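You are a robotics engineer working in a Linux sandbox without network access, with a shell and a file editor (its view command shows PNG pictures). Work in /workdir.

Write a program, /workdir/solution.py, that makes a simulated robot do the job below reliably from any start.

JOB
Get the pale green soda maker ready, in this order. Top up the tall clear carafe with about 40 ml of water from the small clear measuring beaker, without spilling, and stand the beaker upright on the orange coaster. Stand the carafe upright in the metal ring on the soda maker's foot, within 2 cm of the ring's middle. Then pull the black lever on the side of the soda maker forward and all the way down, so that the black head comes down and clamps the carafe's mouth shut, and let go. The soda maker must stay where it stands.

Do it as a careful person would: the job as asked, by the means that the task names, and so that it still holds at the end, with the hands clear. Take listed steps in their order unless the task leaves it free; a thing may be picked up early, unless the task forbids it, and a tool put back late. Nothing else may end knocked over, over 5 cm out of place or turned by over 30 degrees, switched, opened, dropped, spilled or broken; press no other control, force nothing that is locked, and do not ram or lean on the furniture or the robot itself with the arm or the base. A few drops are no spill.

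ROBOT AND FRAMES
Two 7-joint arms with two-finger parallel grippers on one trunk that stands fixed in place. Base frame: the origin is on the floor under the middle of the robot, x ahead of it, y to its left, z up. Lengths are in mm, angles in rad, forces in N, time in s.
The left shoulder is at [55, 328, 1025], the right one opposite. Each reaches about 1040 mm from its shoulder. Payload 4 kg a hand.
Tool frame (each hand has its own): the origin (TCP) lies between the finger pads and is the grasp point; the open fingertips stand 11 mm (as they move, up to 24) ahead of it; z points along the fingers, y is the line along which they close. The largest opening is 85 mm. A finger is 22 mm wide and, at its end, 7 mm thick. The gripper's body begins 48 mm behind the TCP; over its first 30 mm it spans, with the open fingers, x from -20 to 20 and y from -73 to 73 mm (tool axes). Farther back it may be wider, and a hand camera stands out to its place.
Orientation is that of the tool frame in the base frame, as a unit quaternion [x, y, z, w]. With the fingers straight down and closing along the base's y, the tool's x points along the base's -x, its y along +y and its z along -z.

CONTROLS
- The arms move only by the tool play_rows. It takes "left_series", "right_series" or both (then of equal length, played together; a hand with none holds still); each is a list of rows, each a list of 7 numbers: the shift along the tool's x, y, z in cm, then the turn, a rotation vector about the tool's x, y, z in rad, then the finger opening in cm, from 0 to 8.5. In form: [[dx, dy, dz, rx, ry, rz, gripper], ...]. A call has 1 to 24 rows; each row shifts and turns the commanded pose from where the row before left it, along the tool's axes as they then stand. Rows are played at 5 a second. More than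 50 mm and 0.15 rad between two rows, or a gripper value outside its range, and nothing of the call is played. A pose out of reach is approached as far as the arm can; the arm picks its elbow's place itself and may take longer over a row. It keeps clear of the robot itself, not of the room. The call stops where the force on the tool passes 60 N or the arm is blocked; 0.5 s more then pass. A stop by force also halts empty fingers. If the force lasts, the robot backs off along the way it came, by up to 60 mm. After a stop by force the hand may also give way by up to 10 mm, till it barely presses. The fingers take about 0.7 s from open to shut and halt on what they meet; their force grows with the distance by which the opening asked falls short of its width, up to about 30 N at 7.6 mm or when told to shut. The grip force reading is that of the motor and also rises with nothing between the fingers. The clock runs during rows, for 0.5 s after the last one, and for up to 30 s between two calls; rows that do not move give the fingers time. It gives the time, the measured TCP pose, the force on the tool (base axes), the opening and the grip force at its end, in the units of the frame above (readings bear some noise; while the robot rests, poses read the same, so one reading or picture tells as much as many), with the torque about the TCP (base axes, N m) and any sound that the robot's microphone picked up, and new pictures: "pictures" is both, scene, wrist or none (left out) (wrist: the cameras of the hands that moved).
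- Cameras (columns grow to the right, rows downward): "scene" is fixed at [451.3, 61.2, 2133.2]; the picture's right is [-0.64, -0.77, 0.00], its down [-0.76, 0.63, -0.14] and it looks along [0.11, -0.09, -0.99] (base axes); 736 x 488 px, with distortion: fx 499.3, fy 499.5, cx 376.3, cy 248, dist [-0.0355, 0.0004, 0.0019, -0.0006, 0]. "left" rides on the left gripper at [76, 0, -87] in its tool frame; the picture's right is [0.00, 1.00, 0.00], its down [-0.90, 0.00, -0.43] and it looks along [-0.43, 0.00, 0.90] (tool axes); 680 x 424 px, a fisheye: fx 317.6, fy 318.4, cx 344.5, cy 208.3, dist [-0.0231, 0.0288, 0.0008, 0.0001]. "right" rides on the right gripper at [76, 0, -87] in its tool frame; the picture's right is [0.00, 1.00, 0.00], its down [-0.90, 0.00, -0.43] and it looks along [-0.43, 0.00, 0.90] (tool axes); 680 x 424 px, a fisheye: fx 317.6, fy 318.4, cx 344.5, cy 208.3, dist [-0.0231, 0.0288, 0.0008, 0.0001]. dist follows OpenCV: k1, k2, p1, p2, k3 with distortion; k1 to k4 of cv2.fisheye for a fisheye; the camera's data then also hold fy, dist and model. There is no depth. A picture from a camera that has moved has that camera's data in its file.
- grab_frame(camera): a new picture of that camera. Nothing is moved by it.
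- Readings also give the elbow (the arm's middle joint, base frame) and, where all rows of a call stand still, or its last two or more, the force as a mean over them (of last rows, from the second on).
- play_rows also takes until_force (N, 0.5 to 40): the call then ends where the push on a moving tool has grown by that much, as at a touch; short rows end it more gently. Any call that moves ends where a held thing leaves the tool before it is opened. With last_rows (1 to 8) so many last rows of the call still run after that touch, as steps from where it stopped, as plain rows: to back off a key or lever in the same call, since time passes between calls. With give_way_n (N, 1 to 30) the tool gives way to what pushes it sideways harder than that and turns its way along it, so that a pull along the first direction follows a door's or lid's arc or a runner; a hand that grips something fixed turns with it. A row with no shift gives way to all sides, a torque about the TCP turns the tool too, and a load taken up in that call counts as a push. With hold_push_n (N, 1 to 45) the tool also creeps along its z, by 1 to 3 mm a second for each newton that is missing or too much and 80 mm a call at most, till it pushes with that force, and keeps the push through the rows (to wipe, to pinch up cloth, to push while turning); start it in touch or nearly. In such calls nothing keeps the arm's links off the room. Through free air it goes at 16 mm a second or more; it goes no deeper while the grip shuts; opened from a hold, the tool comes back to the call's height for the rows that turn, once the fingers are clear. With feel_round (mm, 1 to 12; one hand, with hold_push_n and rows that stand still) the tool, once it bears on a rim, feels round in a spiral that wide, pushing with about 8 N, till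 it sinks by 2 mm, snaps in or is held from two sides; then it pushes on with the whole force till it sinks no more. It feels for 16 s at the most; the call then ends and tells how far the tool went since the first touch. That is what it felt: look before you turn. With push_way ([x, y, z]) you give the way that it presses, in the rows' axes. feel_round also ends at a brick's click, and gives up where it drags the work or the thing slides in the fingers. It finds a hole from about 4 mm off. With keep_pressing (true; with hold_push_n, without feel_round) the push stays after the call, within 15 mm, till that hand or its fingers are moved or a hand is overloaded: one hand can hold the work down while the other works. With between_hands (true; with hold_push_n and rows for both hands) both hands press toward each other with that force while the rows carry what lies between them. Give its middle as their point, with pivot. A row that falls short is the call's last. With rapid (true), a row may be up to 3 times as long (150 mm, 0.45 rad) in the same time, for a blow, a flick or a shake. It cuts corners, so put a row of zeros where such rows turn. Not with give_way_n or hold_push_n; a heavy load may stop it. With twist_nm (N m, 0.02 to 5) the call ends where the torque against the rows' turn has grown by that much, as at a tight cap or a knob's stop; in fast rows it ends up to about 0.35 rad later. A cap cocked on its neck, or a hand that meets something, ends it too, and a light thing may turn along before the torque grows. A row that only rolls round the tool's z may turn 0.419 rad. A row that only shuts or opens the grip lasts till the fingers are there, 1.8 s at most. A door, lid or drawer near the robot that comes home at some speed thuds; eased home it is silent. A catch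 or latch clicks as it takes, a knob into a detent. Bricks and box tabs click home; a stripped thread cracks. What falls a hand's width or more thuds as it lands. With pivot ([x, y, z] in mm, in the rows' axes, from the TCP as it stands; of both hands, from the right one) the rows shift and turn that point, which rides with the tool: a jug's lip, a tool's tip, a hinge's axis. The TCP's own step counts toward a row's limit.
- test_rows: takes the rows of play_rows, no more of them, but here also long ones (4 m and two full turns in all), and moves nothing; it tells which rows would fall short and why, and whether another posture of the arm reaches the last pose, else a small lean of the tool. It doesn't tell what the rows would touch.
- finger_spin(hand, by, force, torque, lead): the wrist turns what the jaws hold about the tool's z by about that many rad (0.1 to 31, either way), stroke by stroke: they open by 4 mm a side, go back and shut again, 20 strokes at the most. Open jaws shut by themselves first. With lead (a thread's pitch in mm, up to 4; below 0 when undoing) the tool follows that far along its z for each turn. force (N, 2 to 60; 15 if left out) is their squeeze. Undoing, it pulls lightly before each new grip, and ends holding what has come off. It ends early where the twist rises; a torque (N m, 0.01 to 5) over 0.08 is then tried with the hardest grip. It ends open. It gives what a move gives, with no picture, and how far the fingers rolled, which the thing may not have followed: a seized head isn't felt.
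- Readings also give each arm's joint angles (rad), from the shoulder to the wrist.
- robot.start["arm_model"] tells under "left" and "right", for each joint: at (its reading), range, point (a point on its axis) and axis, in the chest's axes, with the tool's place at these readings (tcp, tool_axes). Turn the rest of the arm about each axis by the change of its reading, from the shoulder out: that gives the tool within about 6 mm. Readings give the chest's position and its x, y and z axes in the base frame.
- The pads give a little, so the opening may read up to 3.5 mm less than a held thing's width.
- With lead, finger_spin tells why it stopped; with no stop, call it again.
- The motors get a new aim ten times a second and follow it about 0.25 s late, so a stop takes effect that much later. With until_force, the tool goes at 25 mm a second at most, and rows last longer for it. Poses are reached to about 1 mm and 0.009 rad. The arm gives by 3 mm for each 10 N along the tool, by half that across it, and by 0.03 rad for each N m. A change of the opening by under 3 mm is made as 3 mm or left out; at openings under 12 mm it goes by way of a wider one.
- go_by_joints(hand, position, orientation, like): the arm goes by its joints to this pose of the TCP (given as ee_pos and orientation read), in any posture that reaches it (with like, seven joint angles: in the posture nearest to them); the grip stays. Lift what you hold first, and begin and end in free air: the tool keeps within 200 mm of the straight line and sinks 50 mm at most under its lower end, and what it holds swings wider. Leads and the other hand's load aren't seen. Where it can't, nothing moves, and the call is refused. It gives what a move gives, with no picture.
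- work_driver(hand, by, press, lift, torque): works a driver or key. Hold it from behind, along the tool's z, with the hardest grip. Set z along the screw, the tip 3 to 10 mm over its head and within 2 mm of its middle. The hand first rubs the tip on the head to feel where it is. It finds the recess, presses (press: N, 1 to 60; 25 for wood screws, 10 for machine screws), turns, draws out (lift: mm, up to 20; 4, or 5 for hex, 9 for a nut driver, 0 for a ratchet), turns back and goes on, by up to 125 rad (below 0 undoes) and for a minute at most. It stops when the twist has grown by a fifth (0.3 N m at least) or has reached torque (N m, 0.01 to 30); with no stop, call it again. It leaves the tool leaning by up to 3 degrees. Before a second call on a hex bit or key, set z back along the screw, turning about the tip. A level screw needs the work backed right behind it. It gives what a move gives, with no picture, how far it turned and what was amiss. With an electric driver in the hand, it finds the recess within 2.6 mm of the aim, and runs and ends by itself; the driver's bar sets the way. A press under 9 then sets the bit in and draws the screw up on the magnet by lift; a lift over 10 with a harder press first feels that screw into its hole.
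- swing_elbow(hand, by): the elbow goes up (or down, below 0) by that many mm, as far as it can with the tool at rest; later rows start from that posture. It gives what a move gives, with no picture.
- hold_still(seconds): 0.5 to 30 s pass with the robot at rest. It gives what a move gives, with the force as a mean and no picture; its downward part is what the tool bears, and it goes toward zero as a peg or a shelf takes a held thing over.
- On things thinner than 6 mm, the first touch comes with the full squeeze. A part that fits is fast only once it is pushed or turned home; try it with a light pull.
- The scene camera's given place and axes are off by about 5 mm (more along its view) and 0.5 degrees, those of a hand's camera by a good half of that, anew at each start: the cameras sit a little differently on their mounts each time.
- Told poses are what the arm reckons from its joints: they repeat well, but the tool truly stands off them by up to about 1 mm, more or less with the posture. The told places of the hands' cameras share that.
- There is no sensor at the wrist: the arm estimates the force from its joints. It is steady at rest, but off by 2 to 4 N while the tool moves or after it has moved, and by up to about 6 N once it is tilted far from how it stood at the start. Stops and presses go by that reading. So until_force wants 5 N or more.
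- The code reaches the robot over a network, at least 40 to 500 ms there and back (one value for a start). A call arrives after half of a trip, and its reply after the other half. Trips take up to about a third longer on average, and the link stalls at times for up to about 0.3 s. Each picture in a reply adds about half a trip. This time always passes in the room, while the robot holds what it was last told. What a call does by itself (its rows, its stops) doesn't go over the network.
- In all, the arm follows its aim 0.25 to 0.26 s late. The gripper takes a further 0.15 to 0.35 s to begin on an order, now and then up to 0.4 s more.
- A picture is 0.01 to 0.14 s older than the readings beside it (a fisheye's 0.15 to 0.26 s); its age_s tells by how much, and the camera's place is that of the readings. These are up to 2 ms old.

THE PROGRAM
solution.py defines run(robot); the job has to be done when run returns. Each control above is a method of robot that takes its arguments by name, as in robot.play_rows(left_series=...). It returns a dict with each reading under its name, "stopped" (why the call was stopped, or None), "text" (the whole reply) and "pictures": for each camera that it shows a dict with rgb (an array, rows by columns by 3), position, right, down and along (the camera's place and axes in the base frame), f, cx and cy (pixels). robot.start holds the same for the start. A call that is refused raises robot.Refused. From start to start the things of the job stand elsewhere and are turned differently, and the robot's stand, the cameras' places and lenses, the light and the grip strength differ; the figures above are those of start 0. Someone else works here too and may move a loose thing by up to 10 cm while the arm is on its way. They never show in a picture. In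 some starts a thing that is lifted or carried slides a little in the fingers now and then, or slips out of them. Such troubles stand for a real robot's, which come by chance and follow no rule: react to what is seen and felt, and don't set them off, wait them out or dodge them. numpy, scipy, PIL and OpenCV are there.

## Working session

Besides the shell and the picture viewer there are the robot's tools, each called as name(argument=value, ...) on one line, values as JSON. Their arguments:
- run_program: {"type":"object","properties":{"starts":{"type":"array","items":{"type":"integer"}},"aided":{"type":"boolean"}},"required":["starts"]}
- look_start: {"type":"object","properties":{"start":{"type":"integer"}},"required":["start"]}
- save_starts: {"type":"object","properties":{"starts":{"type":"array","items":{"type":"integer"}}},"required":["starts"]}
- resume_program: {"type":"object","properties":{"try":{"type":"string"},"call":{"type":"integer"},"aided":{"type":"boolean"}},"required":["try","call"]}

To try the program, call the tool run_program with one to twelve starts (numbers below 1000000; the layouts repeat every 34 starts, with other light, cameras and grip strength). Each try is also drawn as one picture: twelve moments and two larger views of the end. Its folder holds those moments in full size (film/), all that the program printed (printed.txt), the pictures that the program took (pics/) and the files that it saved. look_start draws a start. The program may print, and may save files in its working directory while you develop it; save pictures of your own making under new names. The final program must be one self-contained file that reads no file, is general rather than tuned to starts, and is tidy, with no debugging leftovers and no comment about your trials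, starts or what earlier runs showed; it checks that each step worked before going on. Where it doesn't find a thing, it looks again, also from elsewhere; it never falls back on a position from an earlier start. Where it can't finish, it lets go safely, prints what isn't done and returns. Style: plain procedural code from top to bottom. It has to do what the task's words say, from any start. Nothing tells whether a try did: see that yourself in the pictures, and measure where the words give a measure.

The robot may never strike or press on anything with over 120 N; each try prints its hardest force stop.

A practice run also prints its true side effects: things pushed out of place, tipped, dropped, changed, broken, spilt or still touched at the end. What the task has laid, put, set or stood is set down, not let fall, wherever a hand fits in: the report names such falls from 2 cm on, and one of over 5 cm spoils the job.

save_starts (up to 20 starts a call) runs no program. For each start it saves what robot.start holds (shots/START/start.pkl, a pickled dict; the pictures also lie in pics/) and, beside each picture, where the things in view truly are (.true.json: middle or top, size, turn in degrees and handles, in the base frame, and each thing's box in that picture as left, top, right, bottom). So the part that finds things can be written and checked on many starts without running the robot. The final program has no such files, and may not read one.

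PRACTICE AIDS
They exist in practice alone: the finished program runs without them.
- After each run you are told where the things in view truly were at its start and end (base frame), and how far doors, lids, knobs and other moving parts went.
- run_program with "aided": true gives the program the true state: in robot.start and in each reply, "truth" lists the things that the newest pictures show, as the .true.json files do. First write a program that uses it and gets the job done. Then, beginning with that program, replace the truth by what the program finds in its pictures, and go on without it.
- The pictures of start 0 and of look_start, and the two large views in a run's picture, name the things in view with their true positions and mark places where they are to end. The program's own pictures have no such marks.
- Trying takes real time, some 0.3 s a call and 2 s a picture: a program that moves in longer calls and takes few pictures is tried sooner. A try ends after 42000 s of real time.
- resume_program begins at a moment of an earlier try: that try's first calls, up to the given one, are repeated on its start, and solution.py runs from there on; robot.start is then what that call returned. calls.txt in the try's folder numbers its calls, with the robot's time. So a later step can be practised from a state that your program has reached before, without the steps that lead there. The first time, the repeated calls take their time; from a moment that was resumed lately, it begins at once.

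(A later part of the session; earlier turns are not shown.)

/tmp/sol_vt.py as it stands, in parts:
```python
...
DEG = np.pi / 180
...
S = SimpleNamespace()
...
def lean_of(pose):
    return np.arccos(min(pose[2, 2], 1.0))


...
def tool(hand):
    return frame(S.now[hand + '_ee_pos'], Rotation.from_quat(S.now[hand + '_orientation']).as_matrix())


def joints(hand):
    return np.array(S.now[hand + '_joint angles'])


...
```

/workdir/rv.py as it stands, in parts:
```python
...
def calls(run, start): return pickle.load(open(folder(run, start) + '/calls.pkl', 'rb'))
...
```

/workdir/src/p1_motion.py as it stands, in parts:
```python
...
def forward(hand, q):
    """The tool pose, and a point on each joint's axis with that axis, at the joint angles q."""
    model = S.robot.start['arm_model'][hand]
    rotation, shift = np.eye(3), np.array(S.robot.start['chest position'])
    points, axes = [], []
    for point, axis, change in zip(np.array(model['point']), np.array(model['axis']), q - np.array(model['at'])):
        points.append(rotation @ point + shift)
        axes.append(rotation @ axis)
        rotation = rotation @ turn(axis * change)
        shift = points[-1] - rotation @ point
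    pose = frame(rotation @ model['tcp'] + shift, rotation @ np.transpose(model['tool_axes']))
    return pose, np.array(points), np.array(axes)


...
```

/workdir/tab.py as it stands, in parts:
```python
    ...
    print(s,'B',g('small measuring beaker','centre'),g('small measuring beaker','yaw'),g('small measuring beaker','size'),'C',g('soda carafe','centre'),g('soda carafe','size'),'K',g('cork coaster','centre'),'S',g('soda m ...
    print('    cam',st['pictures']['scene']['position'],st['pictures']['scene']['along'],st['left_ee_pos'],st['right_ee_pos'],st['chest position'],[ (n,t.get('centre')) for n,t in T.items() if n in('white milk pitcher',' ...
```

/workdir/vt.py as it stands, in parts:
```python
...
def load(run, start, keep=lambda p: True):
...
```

```bash
cd /workdir && export OMP_NUM_THREADS=1 OPENBLAS_NUM_THREADS=1; python t_true_hand.py 43_67; grep -v '##' runs/043_start67/log.txt | sed -n '/^8[0-9] /,/^150 /p' | cut -c1-190; cat vt.py | head -60
```

```text
43_67
 44 t127 take_b gap 51.6 res 0.7 true x1.8 z-0.3 r-0.0  est-true x-2.2 z0.2 r-0.6
 52 t148 gauge gap 51.6 res 0.6 true x1.1 z0.2 r0.4  est-true x-1.2 z0.3 r-0.6
 64 t169 check_ gap 51.6 res 0.6 true x1.9 z-0.1 r0.4  est-true x-2.0 z0.6 r-0.6
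 68 t173 check_ gap 51.6 res 0.6 true x1.8 z-0.0 r0.4  est-true x-1.6 z-0.1 r-1.3
 79 t201 gauge gap 51.6 res 0.5 true x1.7 z0.1 r0.1  est-true x-2.0 z0.3 r-0.4
 92 t234 take_b gap 51.6 res 0.6 true x0.9 z0.1 r-0.0  est-true x-1.0 z1.6 r-0.9
 115 t272 take_b gap 51.6 res 0.5 true x0.6 z0.5 r-17.5  est-true x-1.2 z-0.6 r-0.0
 120 t288 check_ gap 51.6 res 0.5 true x-0.3 z0.1 r-17.7  est-true x-0.2 z0.4 r0.2
 144 t358 take_b gap 49.2 res 4.6 true x-2.5 z-1.4 r-12.4  est-true x-0.5 z-1.2 r0.8
 167 t403 take_b gap 49.6 res 0.4 true x1.1 z1.3 r-20.1  est-true x-1.2 z-0.8 r0.2
 175 t422 check_ gap 49.6 res 0.6 true x0.3 z1.3 r-20.4  est-true x-0.2 z0.4 r0.6
 179 t428 seat gap 49.6 res 0.4 true x0.3 z0.8 r-20.2  est-true x0.4 z0.8 r0.6
80 t-1.0 top_up>gauge>look right
81 t203.8 top_up>gauge>slide>play  l [469.7, 210.4, 1219.4] q[0.3, 0.3, 0.0, 0.9, 0.0, 1.9, -1.1] F[-1.3, -0.2, -0.1] gap 51.6
83 t-1.0 top_up>gauge>look right
84 t206.8 top_up>gauge>slide>play  l [469.2, 210.1, 1203.6] q[0.3, 0.3, 0.0, 1.0, 0.0, 1.8, -1.1] F[-1.6, 0.3, 0.7] gap 51.6
86 t-1.0 top_up>gauge>look right
87 t213.0 top_up>gauge>travel>hop  r [479.7, -150.1, 1026.1] q[0.3, -0.0, -0.1, 2.3, 0.5, 0.1, -0.5] F[-0.3, 0.7, 1.4] gap 85.2
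88 t217.3 top_up>gauge>travel>hop>hop  r [381.3, -288.0, 1010.2] q[-0.1, -0.2, 0.0, 2.2, -0.4, 0.7, 0.7] F[-1.0, 0.6, 0.9] gap 85.2
89 t221.6 top_up>gauge>travel>hop>hop  r [396.5, -227.5, 1236.4] q[-0.6, -0.3, 0.1, 2.2, -1.3, 1.4, 1.8] F[-2.8, -0.5, 2.2] gap 85.2
90 t232.6 beaker_to_coaster>take_beaker>put_aside>bring>travel>hop  l [589.6, 189.6, 1054.3] q[0.2, 0.6, -0.0, 1.0, 0.0, 1.5, 2.2] F[-0.8, 0.2, 0.0] gap 51.6
92 t-1.0 beaker_to_coaster>take_beaker>put_aside>check_things>look left
93 t-1.0 beaker_to_coaster>take_beaker>put_aside>check_things>look right
94 t237.4 beaker_to_coaster>take_beaker>put_aside>slide>play  l [589.2, 190.8, 986.0] q[0.2, 0.6, -0.0, 1.2, 0.0, 1.3, 2.2] F[-2.2, -0.3, 0.9] gap 51.6
95 t238.8 beaker_to_coaster>take_beaker>put_aside>lower>slide>play  l [589.2, 190.3, 972.3] q[0.2, 0.6, -0.0, 1.2, 0.0, 1.3, 2.2] F[-1.4, -0.1, 1.2] gap 51.6
96 t241.3 beaker_to_coaster>take_beaker>put_aside>lower>slide>play  l [588.9, 190.3, 959.3] q[0.2, 0.6, -0.0, 1.3, 0.0, 1.3, 2.2] F[-0.8, 0.5, 0.0] gap 51.6
   STOP stopped in row 8 (left hand): the force on the tool changed by as much as was asked; the commanded pose now li
97 t242.8 beaker_to_coaster>take_beaker>put_aside>let_go>set_fingers>play  l [589.0, 190.4, 959.3] q[0.2, 0.6, -0.0, 1.3, 0.0, 1.3, 2.2] F[-0.9, 0.2, 0.1] gap 70.0
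98 t245.2 beaker_to_coaster>take_beaker>put_aside>let_go>slide>play  l [589.1, 191.4, 1054.7] q[0.2, 0.6, -0.1, 1.0, 0.0, 1.5, 2.2] F[-0.9, -1.7, -0.7] gap 70.0
100 t-1.0 beaker_to_coaster>take_beaker>put_aside>let_go>check_things>look left
101 t-1.0 beaker_to_coaster>take_beaker>put_aside>let_go>check_things>look right
102 t248.9 beaker_to_coaster>take_beaker>take>set_fingers>play  l [589.1, 191.4, 1054.5] q[0.2, 0.6, -0.1, 1.0, 0.0, 1.5, 2.2] F[-1.3, -1.4, 0.0] gap 70.0
103 t252.0 beaker_to_coaster>take_beaker>take>travel>hop  l [542.4, 227.7, 1054.9] q[-0.1, 0.2, -0.1, 1.7, -0.4, 1.0, 2.1] F[-0.7, -1.2, 0.5] gap 70.0
104 t254.7 beaker_to_coaster>take_beaker>take>travel>hop  l [489.7, 176.7, 1055.3] q[-0.0, -0.0, -0.1, 2.2, -1.1, 0.4, 1.8] F[-0.9, 0.4, 0.8] gap 70.0
105 t258.8 beaker_to_coaster>take_beaker>take>travel>hop  l [554.0, 189.8, 1034.0] q[0.5, 0.2, -0.0, 2.3, -1.0, -0.5, 0.7] F[-2.8, 1.4, 0.4] gap 70.0
106 t260.0 beaker_to_coaster>take_beaker>take>set_fingers>play  l [554.0, 189.8, 1034.2] q[0.5, 0.2, -0.0, 2.3, -1.0, -0.5, 0.7] F[-2.9, 1.2, 0.5] gap 70.0
108 t-1.0 beaker_to_coaster>take_beaker>take>check_things>look left
109 t-1.0 beaker_to_coaster>take_beaker>take>check_things>look right
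110 t263.5 beaker_to_coaster>take_beaker>take>slide>play  l [552.1, 185.7, 1026.2] q[0.6, 0.2, -0.0, 2.3, -1.3, -0.6, 0.8] F[-0.9, 2.4, 1.8] gap 70.0
111 t267.3 beaker_to_coaster>take_beaker>take>slide>play  l [588.3, 188.8, 959.0] q[0.5, 0.4, 0.0, 2.3, -0.9, -0.7, 0.4] F[-1.0, 1.8, 2.1] gap 70.0
112 t269.1 beaker_to_coaster>take_beaker>take>close_on>set_fingers>play  l [588.1, 189.2, 959.2] q[0.5, 0.4, 0.0, 2.3, -0.9, -0.7, 0.4] F[-0.9, 1.7, 2.3] gap 51.6
113 t270.6 beaker_to_coaster>take_beaker>take>slide>play  l [588.4, 188.0, 984.1] q[0.6, 0.4, 0.0, 2.2, -1.0, -0.6, 0.5] F[-2.0, 1.2, 0.1] gap 51.6
115 t-1.0 beaker_to_coaster>take_beaker>take>look left
116 t274.8 beaker_to_coaster>bring>slide>play  l [588.1, 189.2, 1035.7] q[0.6, 0.2, 0.1, 2.2, -1.3, -0.5, 0.8] F[-1.4, 1.2, -0.9] gap 51.6
117 t283.9 beaker_to_coaster>bring>travel>hop  l [617.2, 215.2, 1107.9] q[-0.5, 0.2, -0.8, 2.0, 0.4, -0.1, -0.3] F[-1.2, 0.7, 1.4] gap 51.6
118 t286.2 beaker_to_coaster>bring>travel>hop  l [730.1, 139.9, 1040.4] q[-0.1, 0.5, -0.3, 1.8, 0.7, -0.1, -0.5] F[-1.8, 1.5, 1.1] gap 51.6
120 t-1.0 beaker_to_coaster>check_things>look left
121 t-1.0 beaker_to_coaster>check_things>look right
122 t291.5 back_off>slide>play  l [730.2, 140.2, 1091.0] q[-0.3, 0.5, -0.6, 1.7, 0.8, 0.1, -0.5] F[-1.4, 2.5, 0.1] gap 51.6
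123 t294.6 back_off>travel>hop  l [549.4, 236.7, 1102.3] q[-0.4, -0.0, -0.5, 2.2, 1.3, -0.2, -1.2] F[-0.6, 1.2, 1.5] gap 51.6
124 t297.8 back_off>travel>hop>hop  l [555.1, 294.7, 1123.3] q[-0.2, -0.1, -0.2, 2.2, 0.7, -0.1, -0.7] F[-1.5, -0.4, 0.9] gap 51.6
125 t301.0 back_off>travel>hop>hop  l [539.6, 330.2, 1119.7] q[0.1, -0.1, 0.1, 2.2, 0.5, 0.0, -0.5] F[-1.2, 2.3, 0.9] gap 51.6
126 t307.2 survey>hop>hop  r [292.0, -286.1, 1016.7] q[0.3, -0.2, 0.0, 2.2, 0.1, 1.1, 0.0] F[-2.1, 2.1, -0.6] gap 85.2
127 t313.4 survey>hop>hop  r [424.8, -33.0, 1197.3] q[1.0, -0.1, -0.1, 2.1, 1.4, 0.8, -1.8] F[-0.5, -1.7, 1.8] gap 85.2
129 t-1.0 survey>look right
130 t319.8 survey>hop  r [501.5, -64.2, 1224.8] q[0.9, -0.0, 0.2, 1.6, 0.4, 0.9, -0.6] F[-1.0, -0.7, 1.4] gap 85.2
132 t-1.0 survey>look right
133 t325.8 survey>hop>hop  r [389.9, -193.3, 1143.7] q[0.2, -0.3, 0.1, 1.9, -0.4, 1.0, 0.6] F[-0.2, 0.1, 1.3] gap 85.2
134 t330.0 survey>hop>hop  r [374.6, -207.3, 1236.1] q[-0.5, -0.5, 0.1, 2.3, -1.3, 1.2, 1.7] F[-2.2, 0.8, 2.1] gap 85.2
136 t-1.0 survey>look right
137 t341.9 beaker_to_coaster>take_beaker>put_aside>bring>travel>hop  l [569.6, 273.3, 1159.9] q[0.2, -0.1, 0.1, 2.1, 0.1, 0.1, -0.1] F[-2.2, 1.0, 0.4] gap 51.6
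138 t345.5 beaker_to_coaster>take_beaker>put_aside>bring>travel>hop>hop  l [599.1, 237.9, 1169.8] q[0.5, -0.0, 0.3, 2.1, -0.3, 0.0, 0.3] F[0.2, 3.8, -0.3] gap 51.6
139 t348.8 beaker_to_coaster>take_beaker>put_aside>bring>travel>hop>hop>hop  l [603.6, 214.5, 1192.7] q[0.3, -0.0, 0.1, 2.0, -0.8, -0.1, 0.7] F[-11.7, -22.5, 35.0] gap 51.2
140 t352.0 beaker_to_coaster>take_beaker>put_aside>bring>travel>hop>hop>hop  l [608.5, 231.9, 1148.1] q[0.4, 0.0, 0.1, 2.0, -1.7, -0.1, 1.6] F[-0.2, 1.3, 2.9] gap 49.2
141 t354.3 beaker_to_coaster>take_beaker>put_aside>bring>travel>hop  l [626.0, 212.5, 1116.6] q[0.5, 0.1, 0.1, 2.0, -1.5, -0.4, 1.2] F[-1.8, 1.1, 0.3] gap 49.2
142 t356.5 beaker_to_coaster>take_beaker>put_aside>bring>travel>hop  l [554.4, 181.6, 1034.5] q[0.7, 0.3, -0.0, 2.1, -1.6, -0.8, 0.9] F[-1.0, 1.3, 0.9] gap 49.2
144 t-1.0 beaker_to_coaster>take_beaker>put_aside>check_things>look left
145 t-1.0 beaker_to_coaster>take_beaker>put_aside>check_things>look right
146 t362.2 beaker_to_coaster>take_beaker>put_aside>slide>play  l [593.6, 192.1, 984.8] q[0.6, 0.4, 0.0, 2.1, -1.4, -0.7, 0.7] F[-0.9, 1.5, 0.7] gap 49.2
147 t363.6 beaker_to_coaster>take_beaker>put_aside>lower>slide>play  l [593.7, 190.9, 972.4] q[0.6, 0.4, 0.0, 2.1, -1.3, -0.7, 0.7] F[-0.7, 1.1, 1.5] gap 49.2
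148 t365.9 beaker_to_coaster>take_beaker>put_aside>lower>slide>play  l [594.6, 190.5, 960.5] q[0.6, 0.5, 0.0, 2.1, -1.3, -0.7, 0.6] F[-1.4, 1.3, 1.5] gap 49.2
   STOP stopped in row 7 (left hand): the force on the tool changed by as much as was asked; the commanded pose now li
149 t367.4 beaker_to_coaster>take_beaker>put_aside>let_go>set_fingers>play  l [594.1, 190.7, 960.4] q[0.6, 0.5, 0.0, 2.1, -1.3, -0.7, 0.6] F[-1.2, 1.2, 0.6] gap 70.4
150 t369.6 beaker_to_coaster>take_beaker>put_aside>let_go>slide>play  l [559.4, 181.1, 1036.0] q[0.7, 0.3, -0.0, 2.1, -1.6, -0.8, 1.0] F[-0.7, 0.8, 2.3] gap 70.4
"""Helpers for offline vision tests."""
import rv, numpy as np, cv2, time, glob, sys
from mont import mont
from types import SimpleNamespace
_text = ''.join(open('/workdir/src/' + f).read() for f in ('p1_motion.py', 'p2_vision.py', 'p3_steps.py'))
open('/tmp/sol_vt.py', 'w').write(_text)
exec(compile(_text, '/tmp/sol_vt.py', 'exec'))
S.L = 20; S.dbg = None
log = lambda *a: None
S.front = 300
NAMES = {'beaker': 'small measuring beaker', 'carafe': 'soda carafe', 'coaster': 'cork coaster', 'maker': 'soda maker stand'}
AIDED = [(9, 2), (9, 5), (9, 8)] + [(10, s) for s in (0, 3, 4, 7, 12, 14, 16, 18, 23, 24)]
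def true_pose(T, name):
    t = T[NAMES[name]]
    if name == 'maker': return standing(*t['top'][:2], (t['yaw'] + 90) * DEG)
    yaw = t['yaw'] * DEG * (name == 'beaker'); c = np.array(t['centre']) + 19.5 * heading(yaw) * (name == 'beaker')
    return standing(c[0], c[1], yaw, t['foot_top_z'][0])
def load(run, start, keep=lambda p: True):
    C = rv.calls(run, start); S.robot = SimpleNamespace(start=C[0]['reply']); S.now = {}; T = {}; out = []
    S.mount = {c: np.zeros(6) for c in ('left', 'right', 'scene')}; S.held = None
    P = rv.pictures(run, start)
    for c in C:
        S.now.update(c['reply']); T.update({t['name']: t for t in c['reply'].get('truth') or []})
        for p in P:
            if p['n'] == c['n'] and keep(p):
                v = view_of(p['cam'], rv.rgb(p)); v.n, v.stack, v.call, v.T, v.left = c['n'], c['stack'], c, dict(T), tool('left')
                v.truth = {n: true_pose(T, n) for n in NAMES if NAMES[n] in T}; out.append(v)
    return out
def draw(view, parts, centre=None, half=(110, 80), s=2, g=0.7, mask=False, text=''):
    im = (255 * (view.rgb[..., ::-1] / 255.) ** g).astype(np.uint8)
    if mask: im[~view.clear] = im[~view.clear] // 2 + np.uint8([80, 0, 0])
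    if centre is None: o = np.zeros(2)
    else:
        u = np.rint(project(view, np.array(centre, float))); o = u - half; im = cv2.getRectSubPix(im, (2 * half[0] + 1, 2 * half[1] + 1), tuple(u))
    im = cv2.resize(im, None, fx=s, fy=s, interpolation=cv2.INTER_CUBIC)
    for k, (pieces, pose) in enumerate(parts):
        for u in trace(view, pieces, pose)[0]:
            cv2.circle(im, tuple(np.rint(((u - o + .5) * s - .5) * 8).astype(int).tolist()), 6, [(0, 255, 0), (255, 0, 255), (255, 255, 0)][k % 3], -1, cv2.LINE_AA, 3)
    return rv.label(im, '%s %s' % (view.n, text))
def off(a, b): return np.round([*(a[:2, 3] - b[:2, 3]), (azimuth_of(a[:3, 0]) - azimuth_of(b[:3, 0]) + np.pi) % (2 * np.pi) / DEG - 180], 1).tolist()
def calibrate_true(V, names=NAMES):
    def scene(c):
        out = []
        for v in V:
            v.pose = v.told @ nudge(c[:6] if v.camera == 'left' else c[6:])
            out += [(v, outline(n), v.truth[n]) for n in names]
        return out
    c = settle(scene, [3, 3, 3, .005, .005, .005] * 2); scene(c); S.mount['left'], S.mount['right'] = c[:6], c[6:]
    return c
def rectv(v,pose,ex,ey,o,xr,yr,s=5,edges=False):
    xs=np.arange(xr[0],xr[1],1/s); ys=np.arange(yr[1],yr[0],-1/s)
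    P=carry(pose,np.array(o,float)+xs[None,:,None]*np.array(ex)+ys[:,None,None]*np.array(ey))
    return sample(np.linalg.norm(v.edges,axis=2).astype(np.float32) if edges else v.rgb[...,::-1].copy(),project(v,P))
def grid(im,xr,yr,s=5):
    im=np.ascontiguousarray(im.clip(0,255).astype(np.uint8))
    if im.ndim==2: im=cv2.cvtColor(im,cv2.COLOR_GRAY2BGR)
    for x in range(xr[0],xr[1],10):
        cv2.putText(im,str(x),((x-xr[0])*s-8,im.shape[0]-4),0,0.35,(0,255,255),1)
        for y in range(yr[0],yr[1],10): cv2.circle(im,((x-xr[0])*s,(yr[1]-y)*s),1,(0,255,255),-1)
    for y in range(yr[0],yr[1],10): cv2.putText(im,str(y),(0,(yr[1]-y)*s+4),0,0.35,(0,255,255),1)
```

```bash
cd /workdir && python -c "
import cv2,numpy as np
d='runs/043_start67/pics/'
ims=[]
for n in ['084_right','089_right','088_left','118_right','117_left','127_right']:
    im=cv2.imread(d+n+'.png'); im=np.uint8(255*(im/255.)**0.7); cv2.putText(im,n,(10,25),0,0.7,(0,255,255),2); ims.append(im)
cv2.imwrite('v/a.png',np.vstack([np.hstack(ims[:2]),np.hstack(ims[2:4]),np.hstack(ims[4:])]))"
```

```text
(no output)
```

View /workdir/v/a.png

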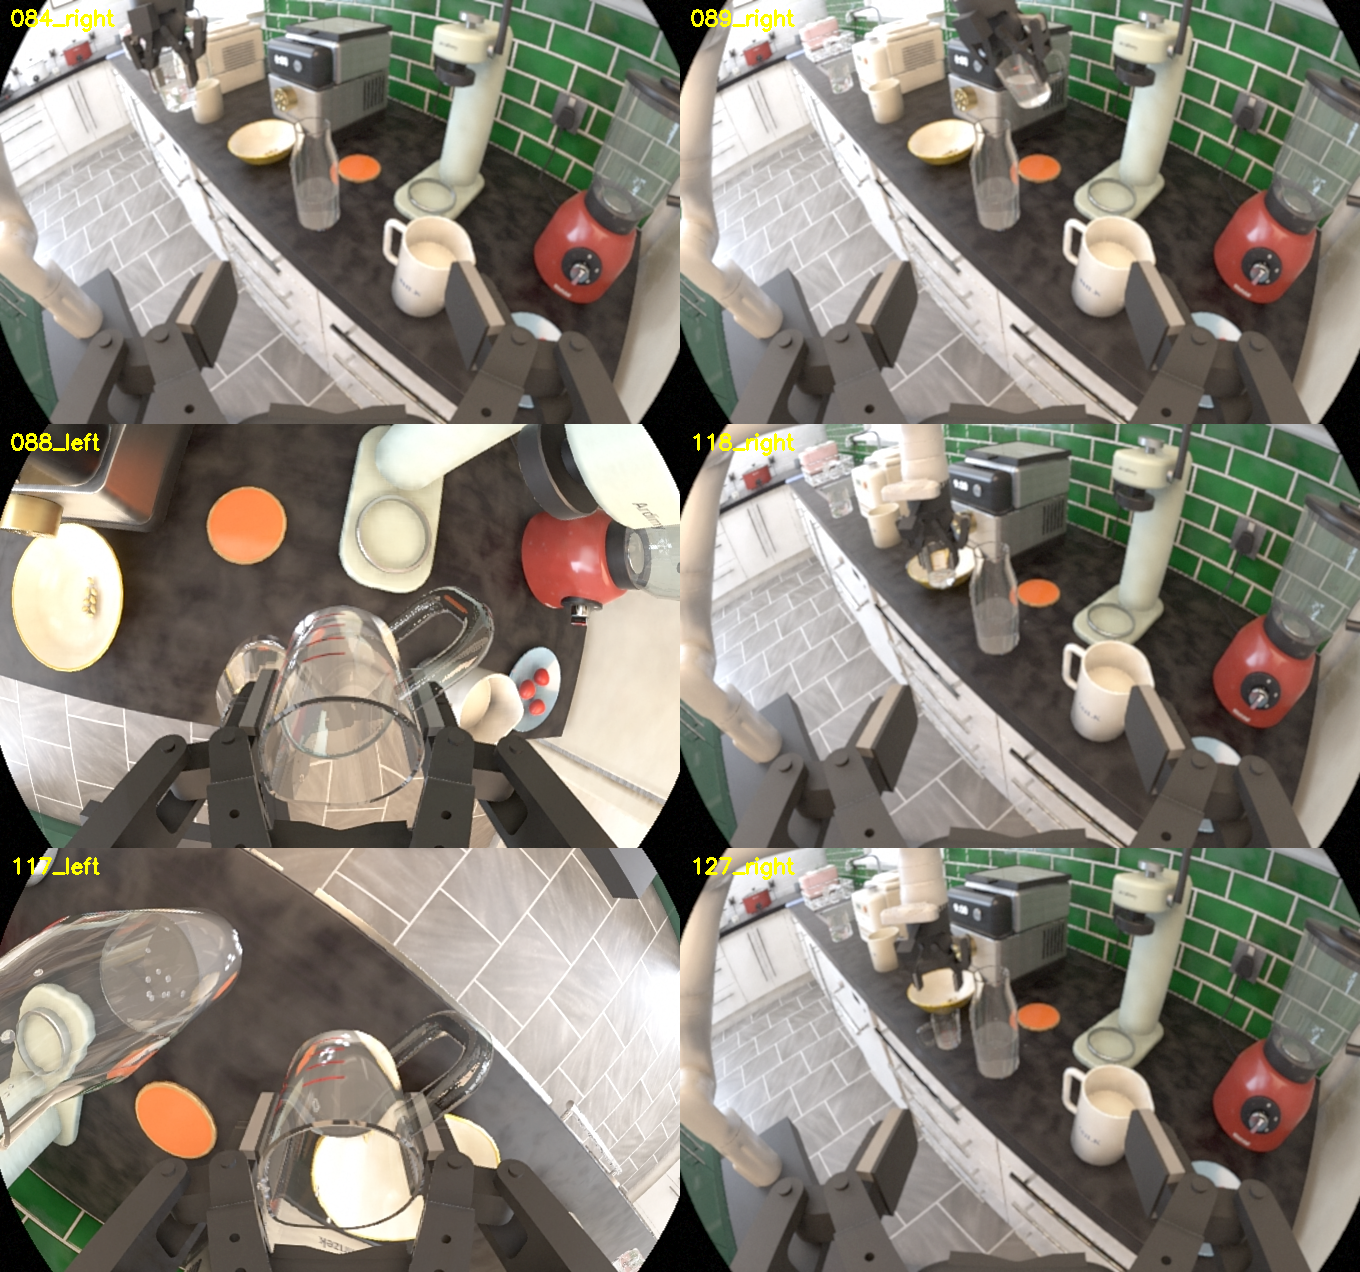

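```bash
cd /workdir && export OMP_NUM_THREADS=1 OPENBLAS_NUM_THREADS=1 && cat > /tmp/q.py <<'E'
import sys; sys.path.insert(0,'/workdir')
from vt import *
C=rv.calls(43,67); S.robot=SimpleNamespace(start=C[0]['reply']); S.now={}
for c in C:
    S.now.update(c['reply'])
    if c['n'] in (125,134,137,138,139,140,141,142):
        print(c['n'],c['method'],{k:(np.round(v,3).tolist() if not isinstance(v,str) else v) for k,v in c['args'].items()})
        print('   got q',np.round(joints('left'),3).tolist(),'elbow',S.now['left_elbow'],'M',S.now['left_moment'],'lean %.1f'%(lean_of(tool('left')@c['in_hand'])/DEG), 'tool z',np.round(tool('left')[:3,2],2))
        if c['n'] in (138,139,140): print(c['reply']['text'][:900].replace('\n',' | '))
print('right',S.now['right_ee_pos'])
print(np.round(C[0]['reply']['arm_model']['left']['range'],2).tolist())
E
python /tmp/q.py; grep -n "found no way\|Refused\|>>" runs/043_start67/log.txt | cut -c1-200 | head -20
```

```text
125 go_by_joints {'hand': 'left', 'position': [539.793, 330.292, 1119.658], 'like': [0.03, -0.131, 0.033, 2.233, -0.01, 0.022, 0.015], 'orientation': [0.874, 0.0, 0.487, 0.0]}
   got q [0.066, -0.131, 0.061, 2.234, 0.524, 0.028, -0.52] elbow [5.9, 338.9, 1441.9] M [-0.15, 0.16, -0.48] lean 0.1 tool z [ 0.85  0.   -0.53]
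134 go_by_joints {'hand': 'right', 'position': [374.431, -207.588, 1236.034], 'like': [-0.489, -0.481, 0.082, 2.268, -1.277, 1.214, 1.694], 'orientation': [0.758, 0.28, 0.553, -0.204]}
   got q [0.136, -0.134, 0.127, 2.232, 0.513, 0.033, -0.504] elbow [5.9, 342.9, 1442.1] M [-0.09, 0.23, -0.23] lean 0.3 tool z [ 0.85  0.   -0.53]
137 go_by_joints {'hand': 'left', 'position': [569.604, 273.439, 1160.111], 'like': [0.189, -0.102, 0.077, 2.082, 0.035, 0.126, -0.066], 'orientation': [0.868, -0.032, 0.493, 0.037]}
   got q [0.237, -0.105, 0.122, 2.089, 0.084, 0.115, -0.108] elbow [20.0, 344.8, 1443.1] M [-0.05, 0.12, -0.27] lean 2.1 tool z [ 0.86 -0.1  -0.51]
138 go_by_joints {'hand': 'left', 'position': [597.751, 234.409, 1171.095], 'like': [0.436, -0.042, 0.258, 2.069, -0.852, -0.005, 0.781], 'orientation': [0.847, -0.041, 0.525, 0.069]}
   got q [0.463, -0.042, 0.293, 2.066, -0.326, 0.002, 0.258] elbow [48.9, 342.2, 1445.0] M [-0.1, 0.11, -0.45] lean 6.8 tool z [ 0.88 -0.16 -0.44]
time: 345.5 | left_ee_pos: [599.1, 237.9, 1169.8] | left_orientation: [0.848, -0.041, 0.524, 0.068] | left_ft_force: [0.2, 3.8, -0.3] | left_moment: [-0.1, 0.11, -0.45] | left_finger_gap: 51.6 | left_grasp_force: 24.2 | left_joint angles: [0.463, -0.042, 0.293, 2.066, -0.326, 0.002, 0.258] | left_elbow: [48.9, 342.2, 1445.0] | right_ee_pos: [374.9, -207.2, 1235.8] | right_orientation: [0.757, 0.28, 0.553, -0.205] | right_ft_force: [-0.8, 0.1, 3.3] | right_moment: [-0.59, 0.16, -0.09] | right_finger_gap: 85.2 | right_grasp_force: 0.1 | right_joint angles: [-0.49, -0.48, 0.082, 2.271, -1.281, 1.216, 1.7] | right_elbow: [-113.2, -243.1, 1398.0] | chest position: [0.5, 0.4, 1024.8] | chest axes: [[1.0, 0.0, -0.0004], [0.0, 1.0, -0.0004], [0.0004, 0.0004, 1.0]]
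139 go_by_joints {'hand': 'left', 'position': [609.392, 231.18, 1168.265], 'like': [0.549, -0.011, 0.343, 2.057, -1.057, -0.062, 0.964], 'orientation': [0.845, -0.032, 0.53, 0.058]}
   got q [0.333, -0.021, 0.105, 2.044, -0.827, -0.08, 0.737] elbow [53.8, 338.0, 1445.0] M [1.43, 2.6, 1.98] lean 9.7 tool z [ 0.91 -0.15 -0.38]
time: 348.8 | left_ee_pos: [603.6, 214.5, 1192.7] | left_orientation: [0.83, -0.043, 0.552, 0.062] | left_ft_force: [-11.7, -22.5, 35.0] | left_moment: [1.43, 2.6, 1.98] | left_finger_gap: 51.2 | left_grasp_force: 24.3 | left_joint angles: [0.333, -0.021, 0.105, 2.044, -0.827, -0.08, 0.737] | left_elbow: [53.8, 338.0, 1445.0] | right_ee_pos: [369.2, -214.9, 1236.9] | right_orientation: [0.756, 0.277, 0.557, -0.205] | right_ft_force: [-9.4, -7.7, 2.2] | right_moment: [-0.26, -0.03, -0.27] | right_finger_gap: 85.2 | right_grasp_force: 0.2 | right_joint angles: [-0.492, -0.478, 0.087, 2.271, -1.281, 1.215, 1.7] | right_elbow: [-113.0, -244.0, 1399.1] | chest position: [-4.6, -3.8, 1024.8] | chest axes: [[1.0, -0.0002, 0.0052], [0.0002, 1.0, 0.0041], [-0.0052, -0.0041, 1.0]]
140 go_by_joints {'hand': 'left', 'position': [607.218, 231.593, 1142.417], 'like': [0.635, 0.02, 0.394, 2.049, -1.789, -0.126, 1.67], 'orientation': [0.864, -0.023, 0.501, 0.034]}
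   got q [0.356, 0.021, 0.108, 2.04, -1.696, -0.136, 1.58] elbow [70.9, 331.9, 1445.1] M [-0.1, 0.4, -0.31] lean 3.6 tool z [ 0.87 -0.08 -0.48]
time: 352.0 | left_ee_pos: [608.5, 231.9, 1148.1] | left_orientation: [0.86, -0.023, 0.508, 0.034] | left_ft_force: [-0.2, 1.3, 2.9] | left_moment: [-0.1, 0.4, -0.31] | left_finger_gap: 49.2 | left_grasp_force: 19.8 | left_joint angles: [0.356, 0.021, 0.108, 2.04, -1.696, -0.136, 1.58] | left_elbow: [70.9, 331.9, 1445.1] | right_ee_pos: [375.0, -207.7, 1235.7] | right_orientation: [0.757, 0.28, 0.553, -0.205] | right_ft_force: [-1.8, -0.4, 2.3] | right_moment: [-0.55, 0.06, -0.16] | right_finger_gap: 85.2 | right_grasp_force: 0.1 | right_joint angles: [-0.49, -0.478, 0.082, 2.271, -1.281, 1.216, 1.7] | right_elbow: [-113.1, -243.9, 1397.9] | chest position: [0.2, 0.0, 1024.6] | chest axes: [[1.0, 0.0, -0.0002], [0.0, 1.0, 0.0], [0.0002, 0.0, 1.0]]
141 go_by_joints {'hand': 'left', 'position': [625.846, 212.394, 1116.377], 'like': [0.541, 0.143, 0.15, 2.021, -1.476, -0.367, 1.175], 'orientation': [0.86, 0.041, 0.508, 0.003]}
   got q [0.527, 0.143, 0.136, 2.018, -1.491, -0.37, 1.194] elbow [114.9, 304.1, 1441.0] M [-0.15, 0.12, -0.38] lean 3.6 tool z [ 0.87  0.04 -0.49]
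142 go_by_joints {'hand': 'left', 'position': [555.13, 181.322, 1034.699], 'like': [0.713, 0.267, -0.015, 2.14, -1.568, -0.786, 0.906], 'orientation': [0.867, 0.11, 0.483, -0.06]}
   got q [0.71, 0.267, -0.019, 2.142, -1.569, -0.791, 0.904] elbow [147.8, 261.9, 1431.2] M [-0.12, 0.17, -0.39] lean 0.1 tool z [ 0.82  0.21 -0.53]
right [396.8, -227.9, 1235.8]
[[-3.05, 3.05], [-2.2, 2.2], [-3.05, 3.05], [0.03, 2.53], [-3.05, 3.05], [-2.04, 2.04], [-3.05, 3.05]]
```

```bash
cd /workdir && export OMP_NUM_THREADS=1 OPENBLAS_NUM_THREADS=1 && python -c "
import cv2,numpy as np
d='runs/043_start67/pics/'
ims=[]
for n in ['163_right','168_right','180_right','188_left']:
    im=cv2.imread(d+n+'.png'); im=np.uint8(255*(im/255.)**0.7); cv2.putText(im,n,(10,25),0,0.7,(0,255,255),2); ims.append(im)
cv2.imwrite('v/a.png',np.vstack([np.hstack(ims[:2]),np.hstack(ims[2:4])]))"
cat > hopstats.py <<'E'
"""Joint moves of all recorded tries: how far off they ended, and how near to a straight wrist or shoulder they ran."""
import pickle, glob, numpy as np
rows=[]
for f in sorted(glob.glob('runs/0*/calls.pkl')):
    if int(f[5:8])<13: continue
    try: C=pickle.load(open(f,'rb'))
    except Exception: continue
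    now={}
    for c in C:
        r=c['reply']
        if c['method']=='go_by_joints' and 'time' in now:
            h=c['args']['hand']; a=np.array(now[h+'_joint angles']); b=np.array(r[h+'_joint angles']); like=np.array(c['args']['like'])
            m=lambda i: 0 if a[i]*like[i]<0 else min(abs(a[i]),abs(like[i]))
            rows.append(dict(f=f[5:-10],n=c['n'],h=h[0],held=c['held'] if h=='left' else None,err=np.linalg.norm(np.subtract(r[h+'_ee_pos'],c['args']['position'])),F=np.linalg.norm(r[h+'_ft_force']),
              chest=np.linalg.norm(r['chest position'][:2]),dq=np.abs(b-like).max(),a=a,b=b,like=like,m2=m(1),m6=m(5),depth=c['stack'].count('hop'),dt=r['time']-now['time'],stop=r.get('stopped')))
        now.update({k:v for k,v in r.items() if k!='time' or v>0})
pickle.dump(rows,open('/tmp/hops.pkl','wb'))
print(len(rows),'moves; loaded',sum(bool(r['held']) for r in rows))
for r in sorted(rows,key=lambda r:-r['err'])[:22]:
    print(r['f'],r['n'],r['h'],r['held'],'err %.1f F %.0f chest %.1f dq %.2f depth %d q2 %.2f>%.2f q6 %.2f>%.2f'%(r['err'],r['F'],r['chest'],r['dq'],r['depth'],r['a'][1],r['like'][1],r['a'][5],r['like'][5]),'dq5 %.2f'%(r['like'][4]-r['a'][4]),(r['stop'] or '')[:30])
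for name,sel in [('end q6<.15',lambda r:abs(r['like'][5])<.15),('start q6<.15',lambda r:abs(r['a'][5])<.15 and abs(r['like'][5])>=.15),('crossing',lambda r:r['m6']==0 and abs(r['a'][5])>=.15 and abs(r['like'][5])>=.15),('clear',lambda r:r['m6']>=.15)]:
    R=[r for r in rows if sel(r)]; print(name,len(R),'loaded',sum(bool(r['held']) for r in R),'err pct',np.round(np.percentile([r['err'] for r in R],[50,90,99,100]),1),'dq',np.round(np.percentile([r['dq'] for r in R],[50,90,99,100]),2))
E
python hopstats.py
```

```text
5445 moves; loaded 946
014_start23 385 r None err 194.7 F 4 chest 0.1 dq 0.76 depth 1 q2 0.08>0.28 q6 -0.42>-1.07 dq5 1.26 stopped (left hand): the held 
016_start16 179 l beaker err 77.2 F 2 chest 0.2 dq 0.45 depth 1 q2 0.41>0.16 q6 -0.73>-0.46 dq5 -0.49 stopped (left hand): the held 
014_start0 944 l beaker err 32.2 F 1 chest 0.5 dq 0.21 depth 1 q2 -0.06>0.16 q6 0.97>1.73 dq5 0.64 stopped (left hand): the held 
043_start67 139 l beaker err 30.1 F 43 chest 6.0 dq 0.24 depth 3 q2 -0.04>-0.01 q6 0.00>-0.06 dq5 -0.73 
016_start23 196 l beaker err 13.2 F 3 chest 0.1 dq 0.09 depth 1 q2 0.60>0.87 q6 0.44>0.91 dq5 0.28 stopped (left hand): the held 
043_start67 140 l beaker err 5.8 F 3 chest 0.2 dq 0.29 depth 3 q2 -0.02>0.02 q6 -0.08>-0.13 dq5 -0.96 
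043_start67 138 l beaker err 4.0 F 4 chest 0.6 dq 0.53 depth 2 q2 -0.10>-0.04 q6 0.12>-0.01 dq5 -0.94 
038_start68 243 l carafe err 2.1 F 5 chest 0.0 dq 0.03 depth 1 q2 -0.34>-0.25 q6 0.33>0.05 dq5 -0.07 
038_start68 85 l carafe err 1.8 F 6 chest 0.1 dq 0.03 depth 1 q2 -0.28>-0.25 q6 0.41>0.05 dq5 -0.18 
038_start68 261 l carafe err 1.7 F 7 chest 0.0 dq 0.23 depth 1 q2 -0.23>-0.04 q6 0.08>-0.56 dq5 -0.18 
038_start68 206 l carafe err 1.7 F 6 chest 0.1 dq 0.02 depth 1 q2 -0.21>-0.25 q6 0.35>0.14 dq5 0.01 
038_start68 224 l carafe err 1.7 F 5 chest 0.1 dq 0.05 depth 1 q2 -0.17>-0.25 q6 0.26>0.05 dq5 -0.09 
038_start68 70 l carafe err 1.6 F 5 chest 0.0 dq 0.06 depth 1 q2 0.16>-0.12 q6 -0.16>-0.08 dq5 -0.76 
038_start68 72 l carafe err 1.6 F 6 chest 0.1 dq 0.21 depth 1 q2 -0.31>-0.25 q6 0.16>0.05 dq5 -0.20 
038_start68 186 l carafe err 1.5 F 6 chest 0.0 dq 0.01 depth 1 q2 -0.31>-0.25 q6 0.22>0.05 dq5 -0.03 
013_start12 134 l carafe err 1.5 F 5 chest 0.0 dq 0.01 depth 1 q2 -0.26>0.43 q6 -0.30>-0.78 dq5 -0.76 
014_start23 458 l carafe err 1.4 F 4 chest 0.0 dq 0.03 depth 1 q2 0.30>0.14 q6 -0.97>-0.91 dq5 0.13 stopped (left hand): the held 
038_start68 101 l carafe err 1.4 F 6 chest 0.1 dq 0.02 depth 1 q2 -0.35>-0.25 q6 0.45>0.05 dq5 -0.09 
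038_start56 462 l None err 1.4 F 1 chest 0.1 dq 0.12 depth 1 q2 -0.18>-0.02 q6 0.95>0.94 dq5 -0.98 
039_start42 102 l None err 1.4 F 3 chest 0.2 dq 0.01 depth 1 q2 0.40>0.55 q6 -0.62>-0.48 dq5 -0.40 
038_start68 185 l carafe err 1.3 F 5 chest 0.0 dq 0.00 depth 1 q2 -0.38>-0.31 q6 0.31>0.22 dq5 -0.11 
017_start26 35 l None err 1.3 F 2 chest 0.1 dq 0.02 depth 1 q2 0.12>0.47 q6 1.45>1.46 dq5 0.30 
end q6<.15 186 loaded 27 err pct [ 0.5  0.9  4.2 30.1] dq [0.08 0.18 0.32 0.53]
start q6<.15 164 loaded 4 err pct [0.5 0.8 1.1 1.7] dq [0.04 0.13 0.32 0.51]
crossing 433 loaded 0 err pct [0.5 0.7 1.  1.2] dq [0.04 0.11 0.19 0.26]
clear 4662 loaded 915 err pct [  0.5   0.8   1.1 194.7] dq [0.03 0.08 0.24 0.76]
```

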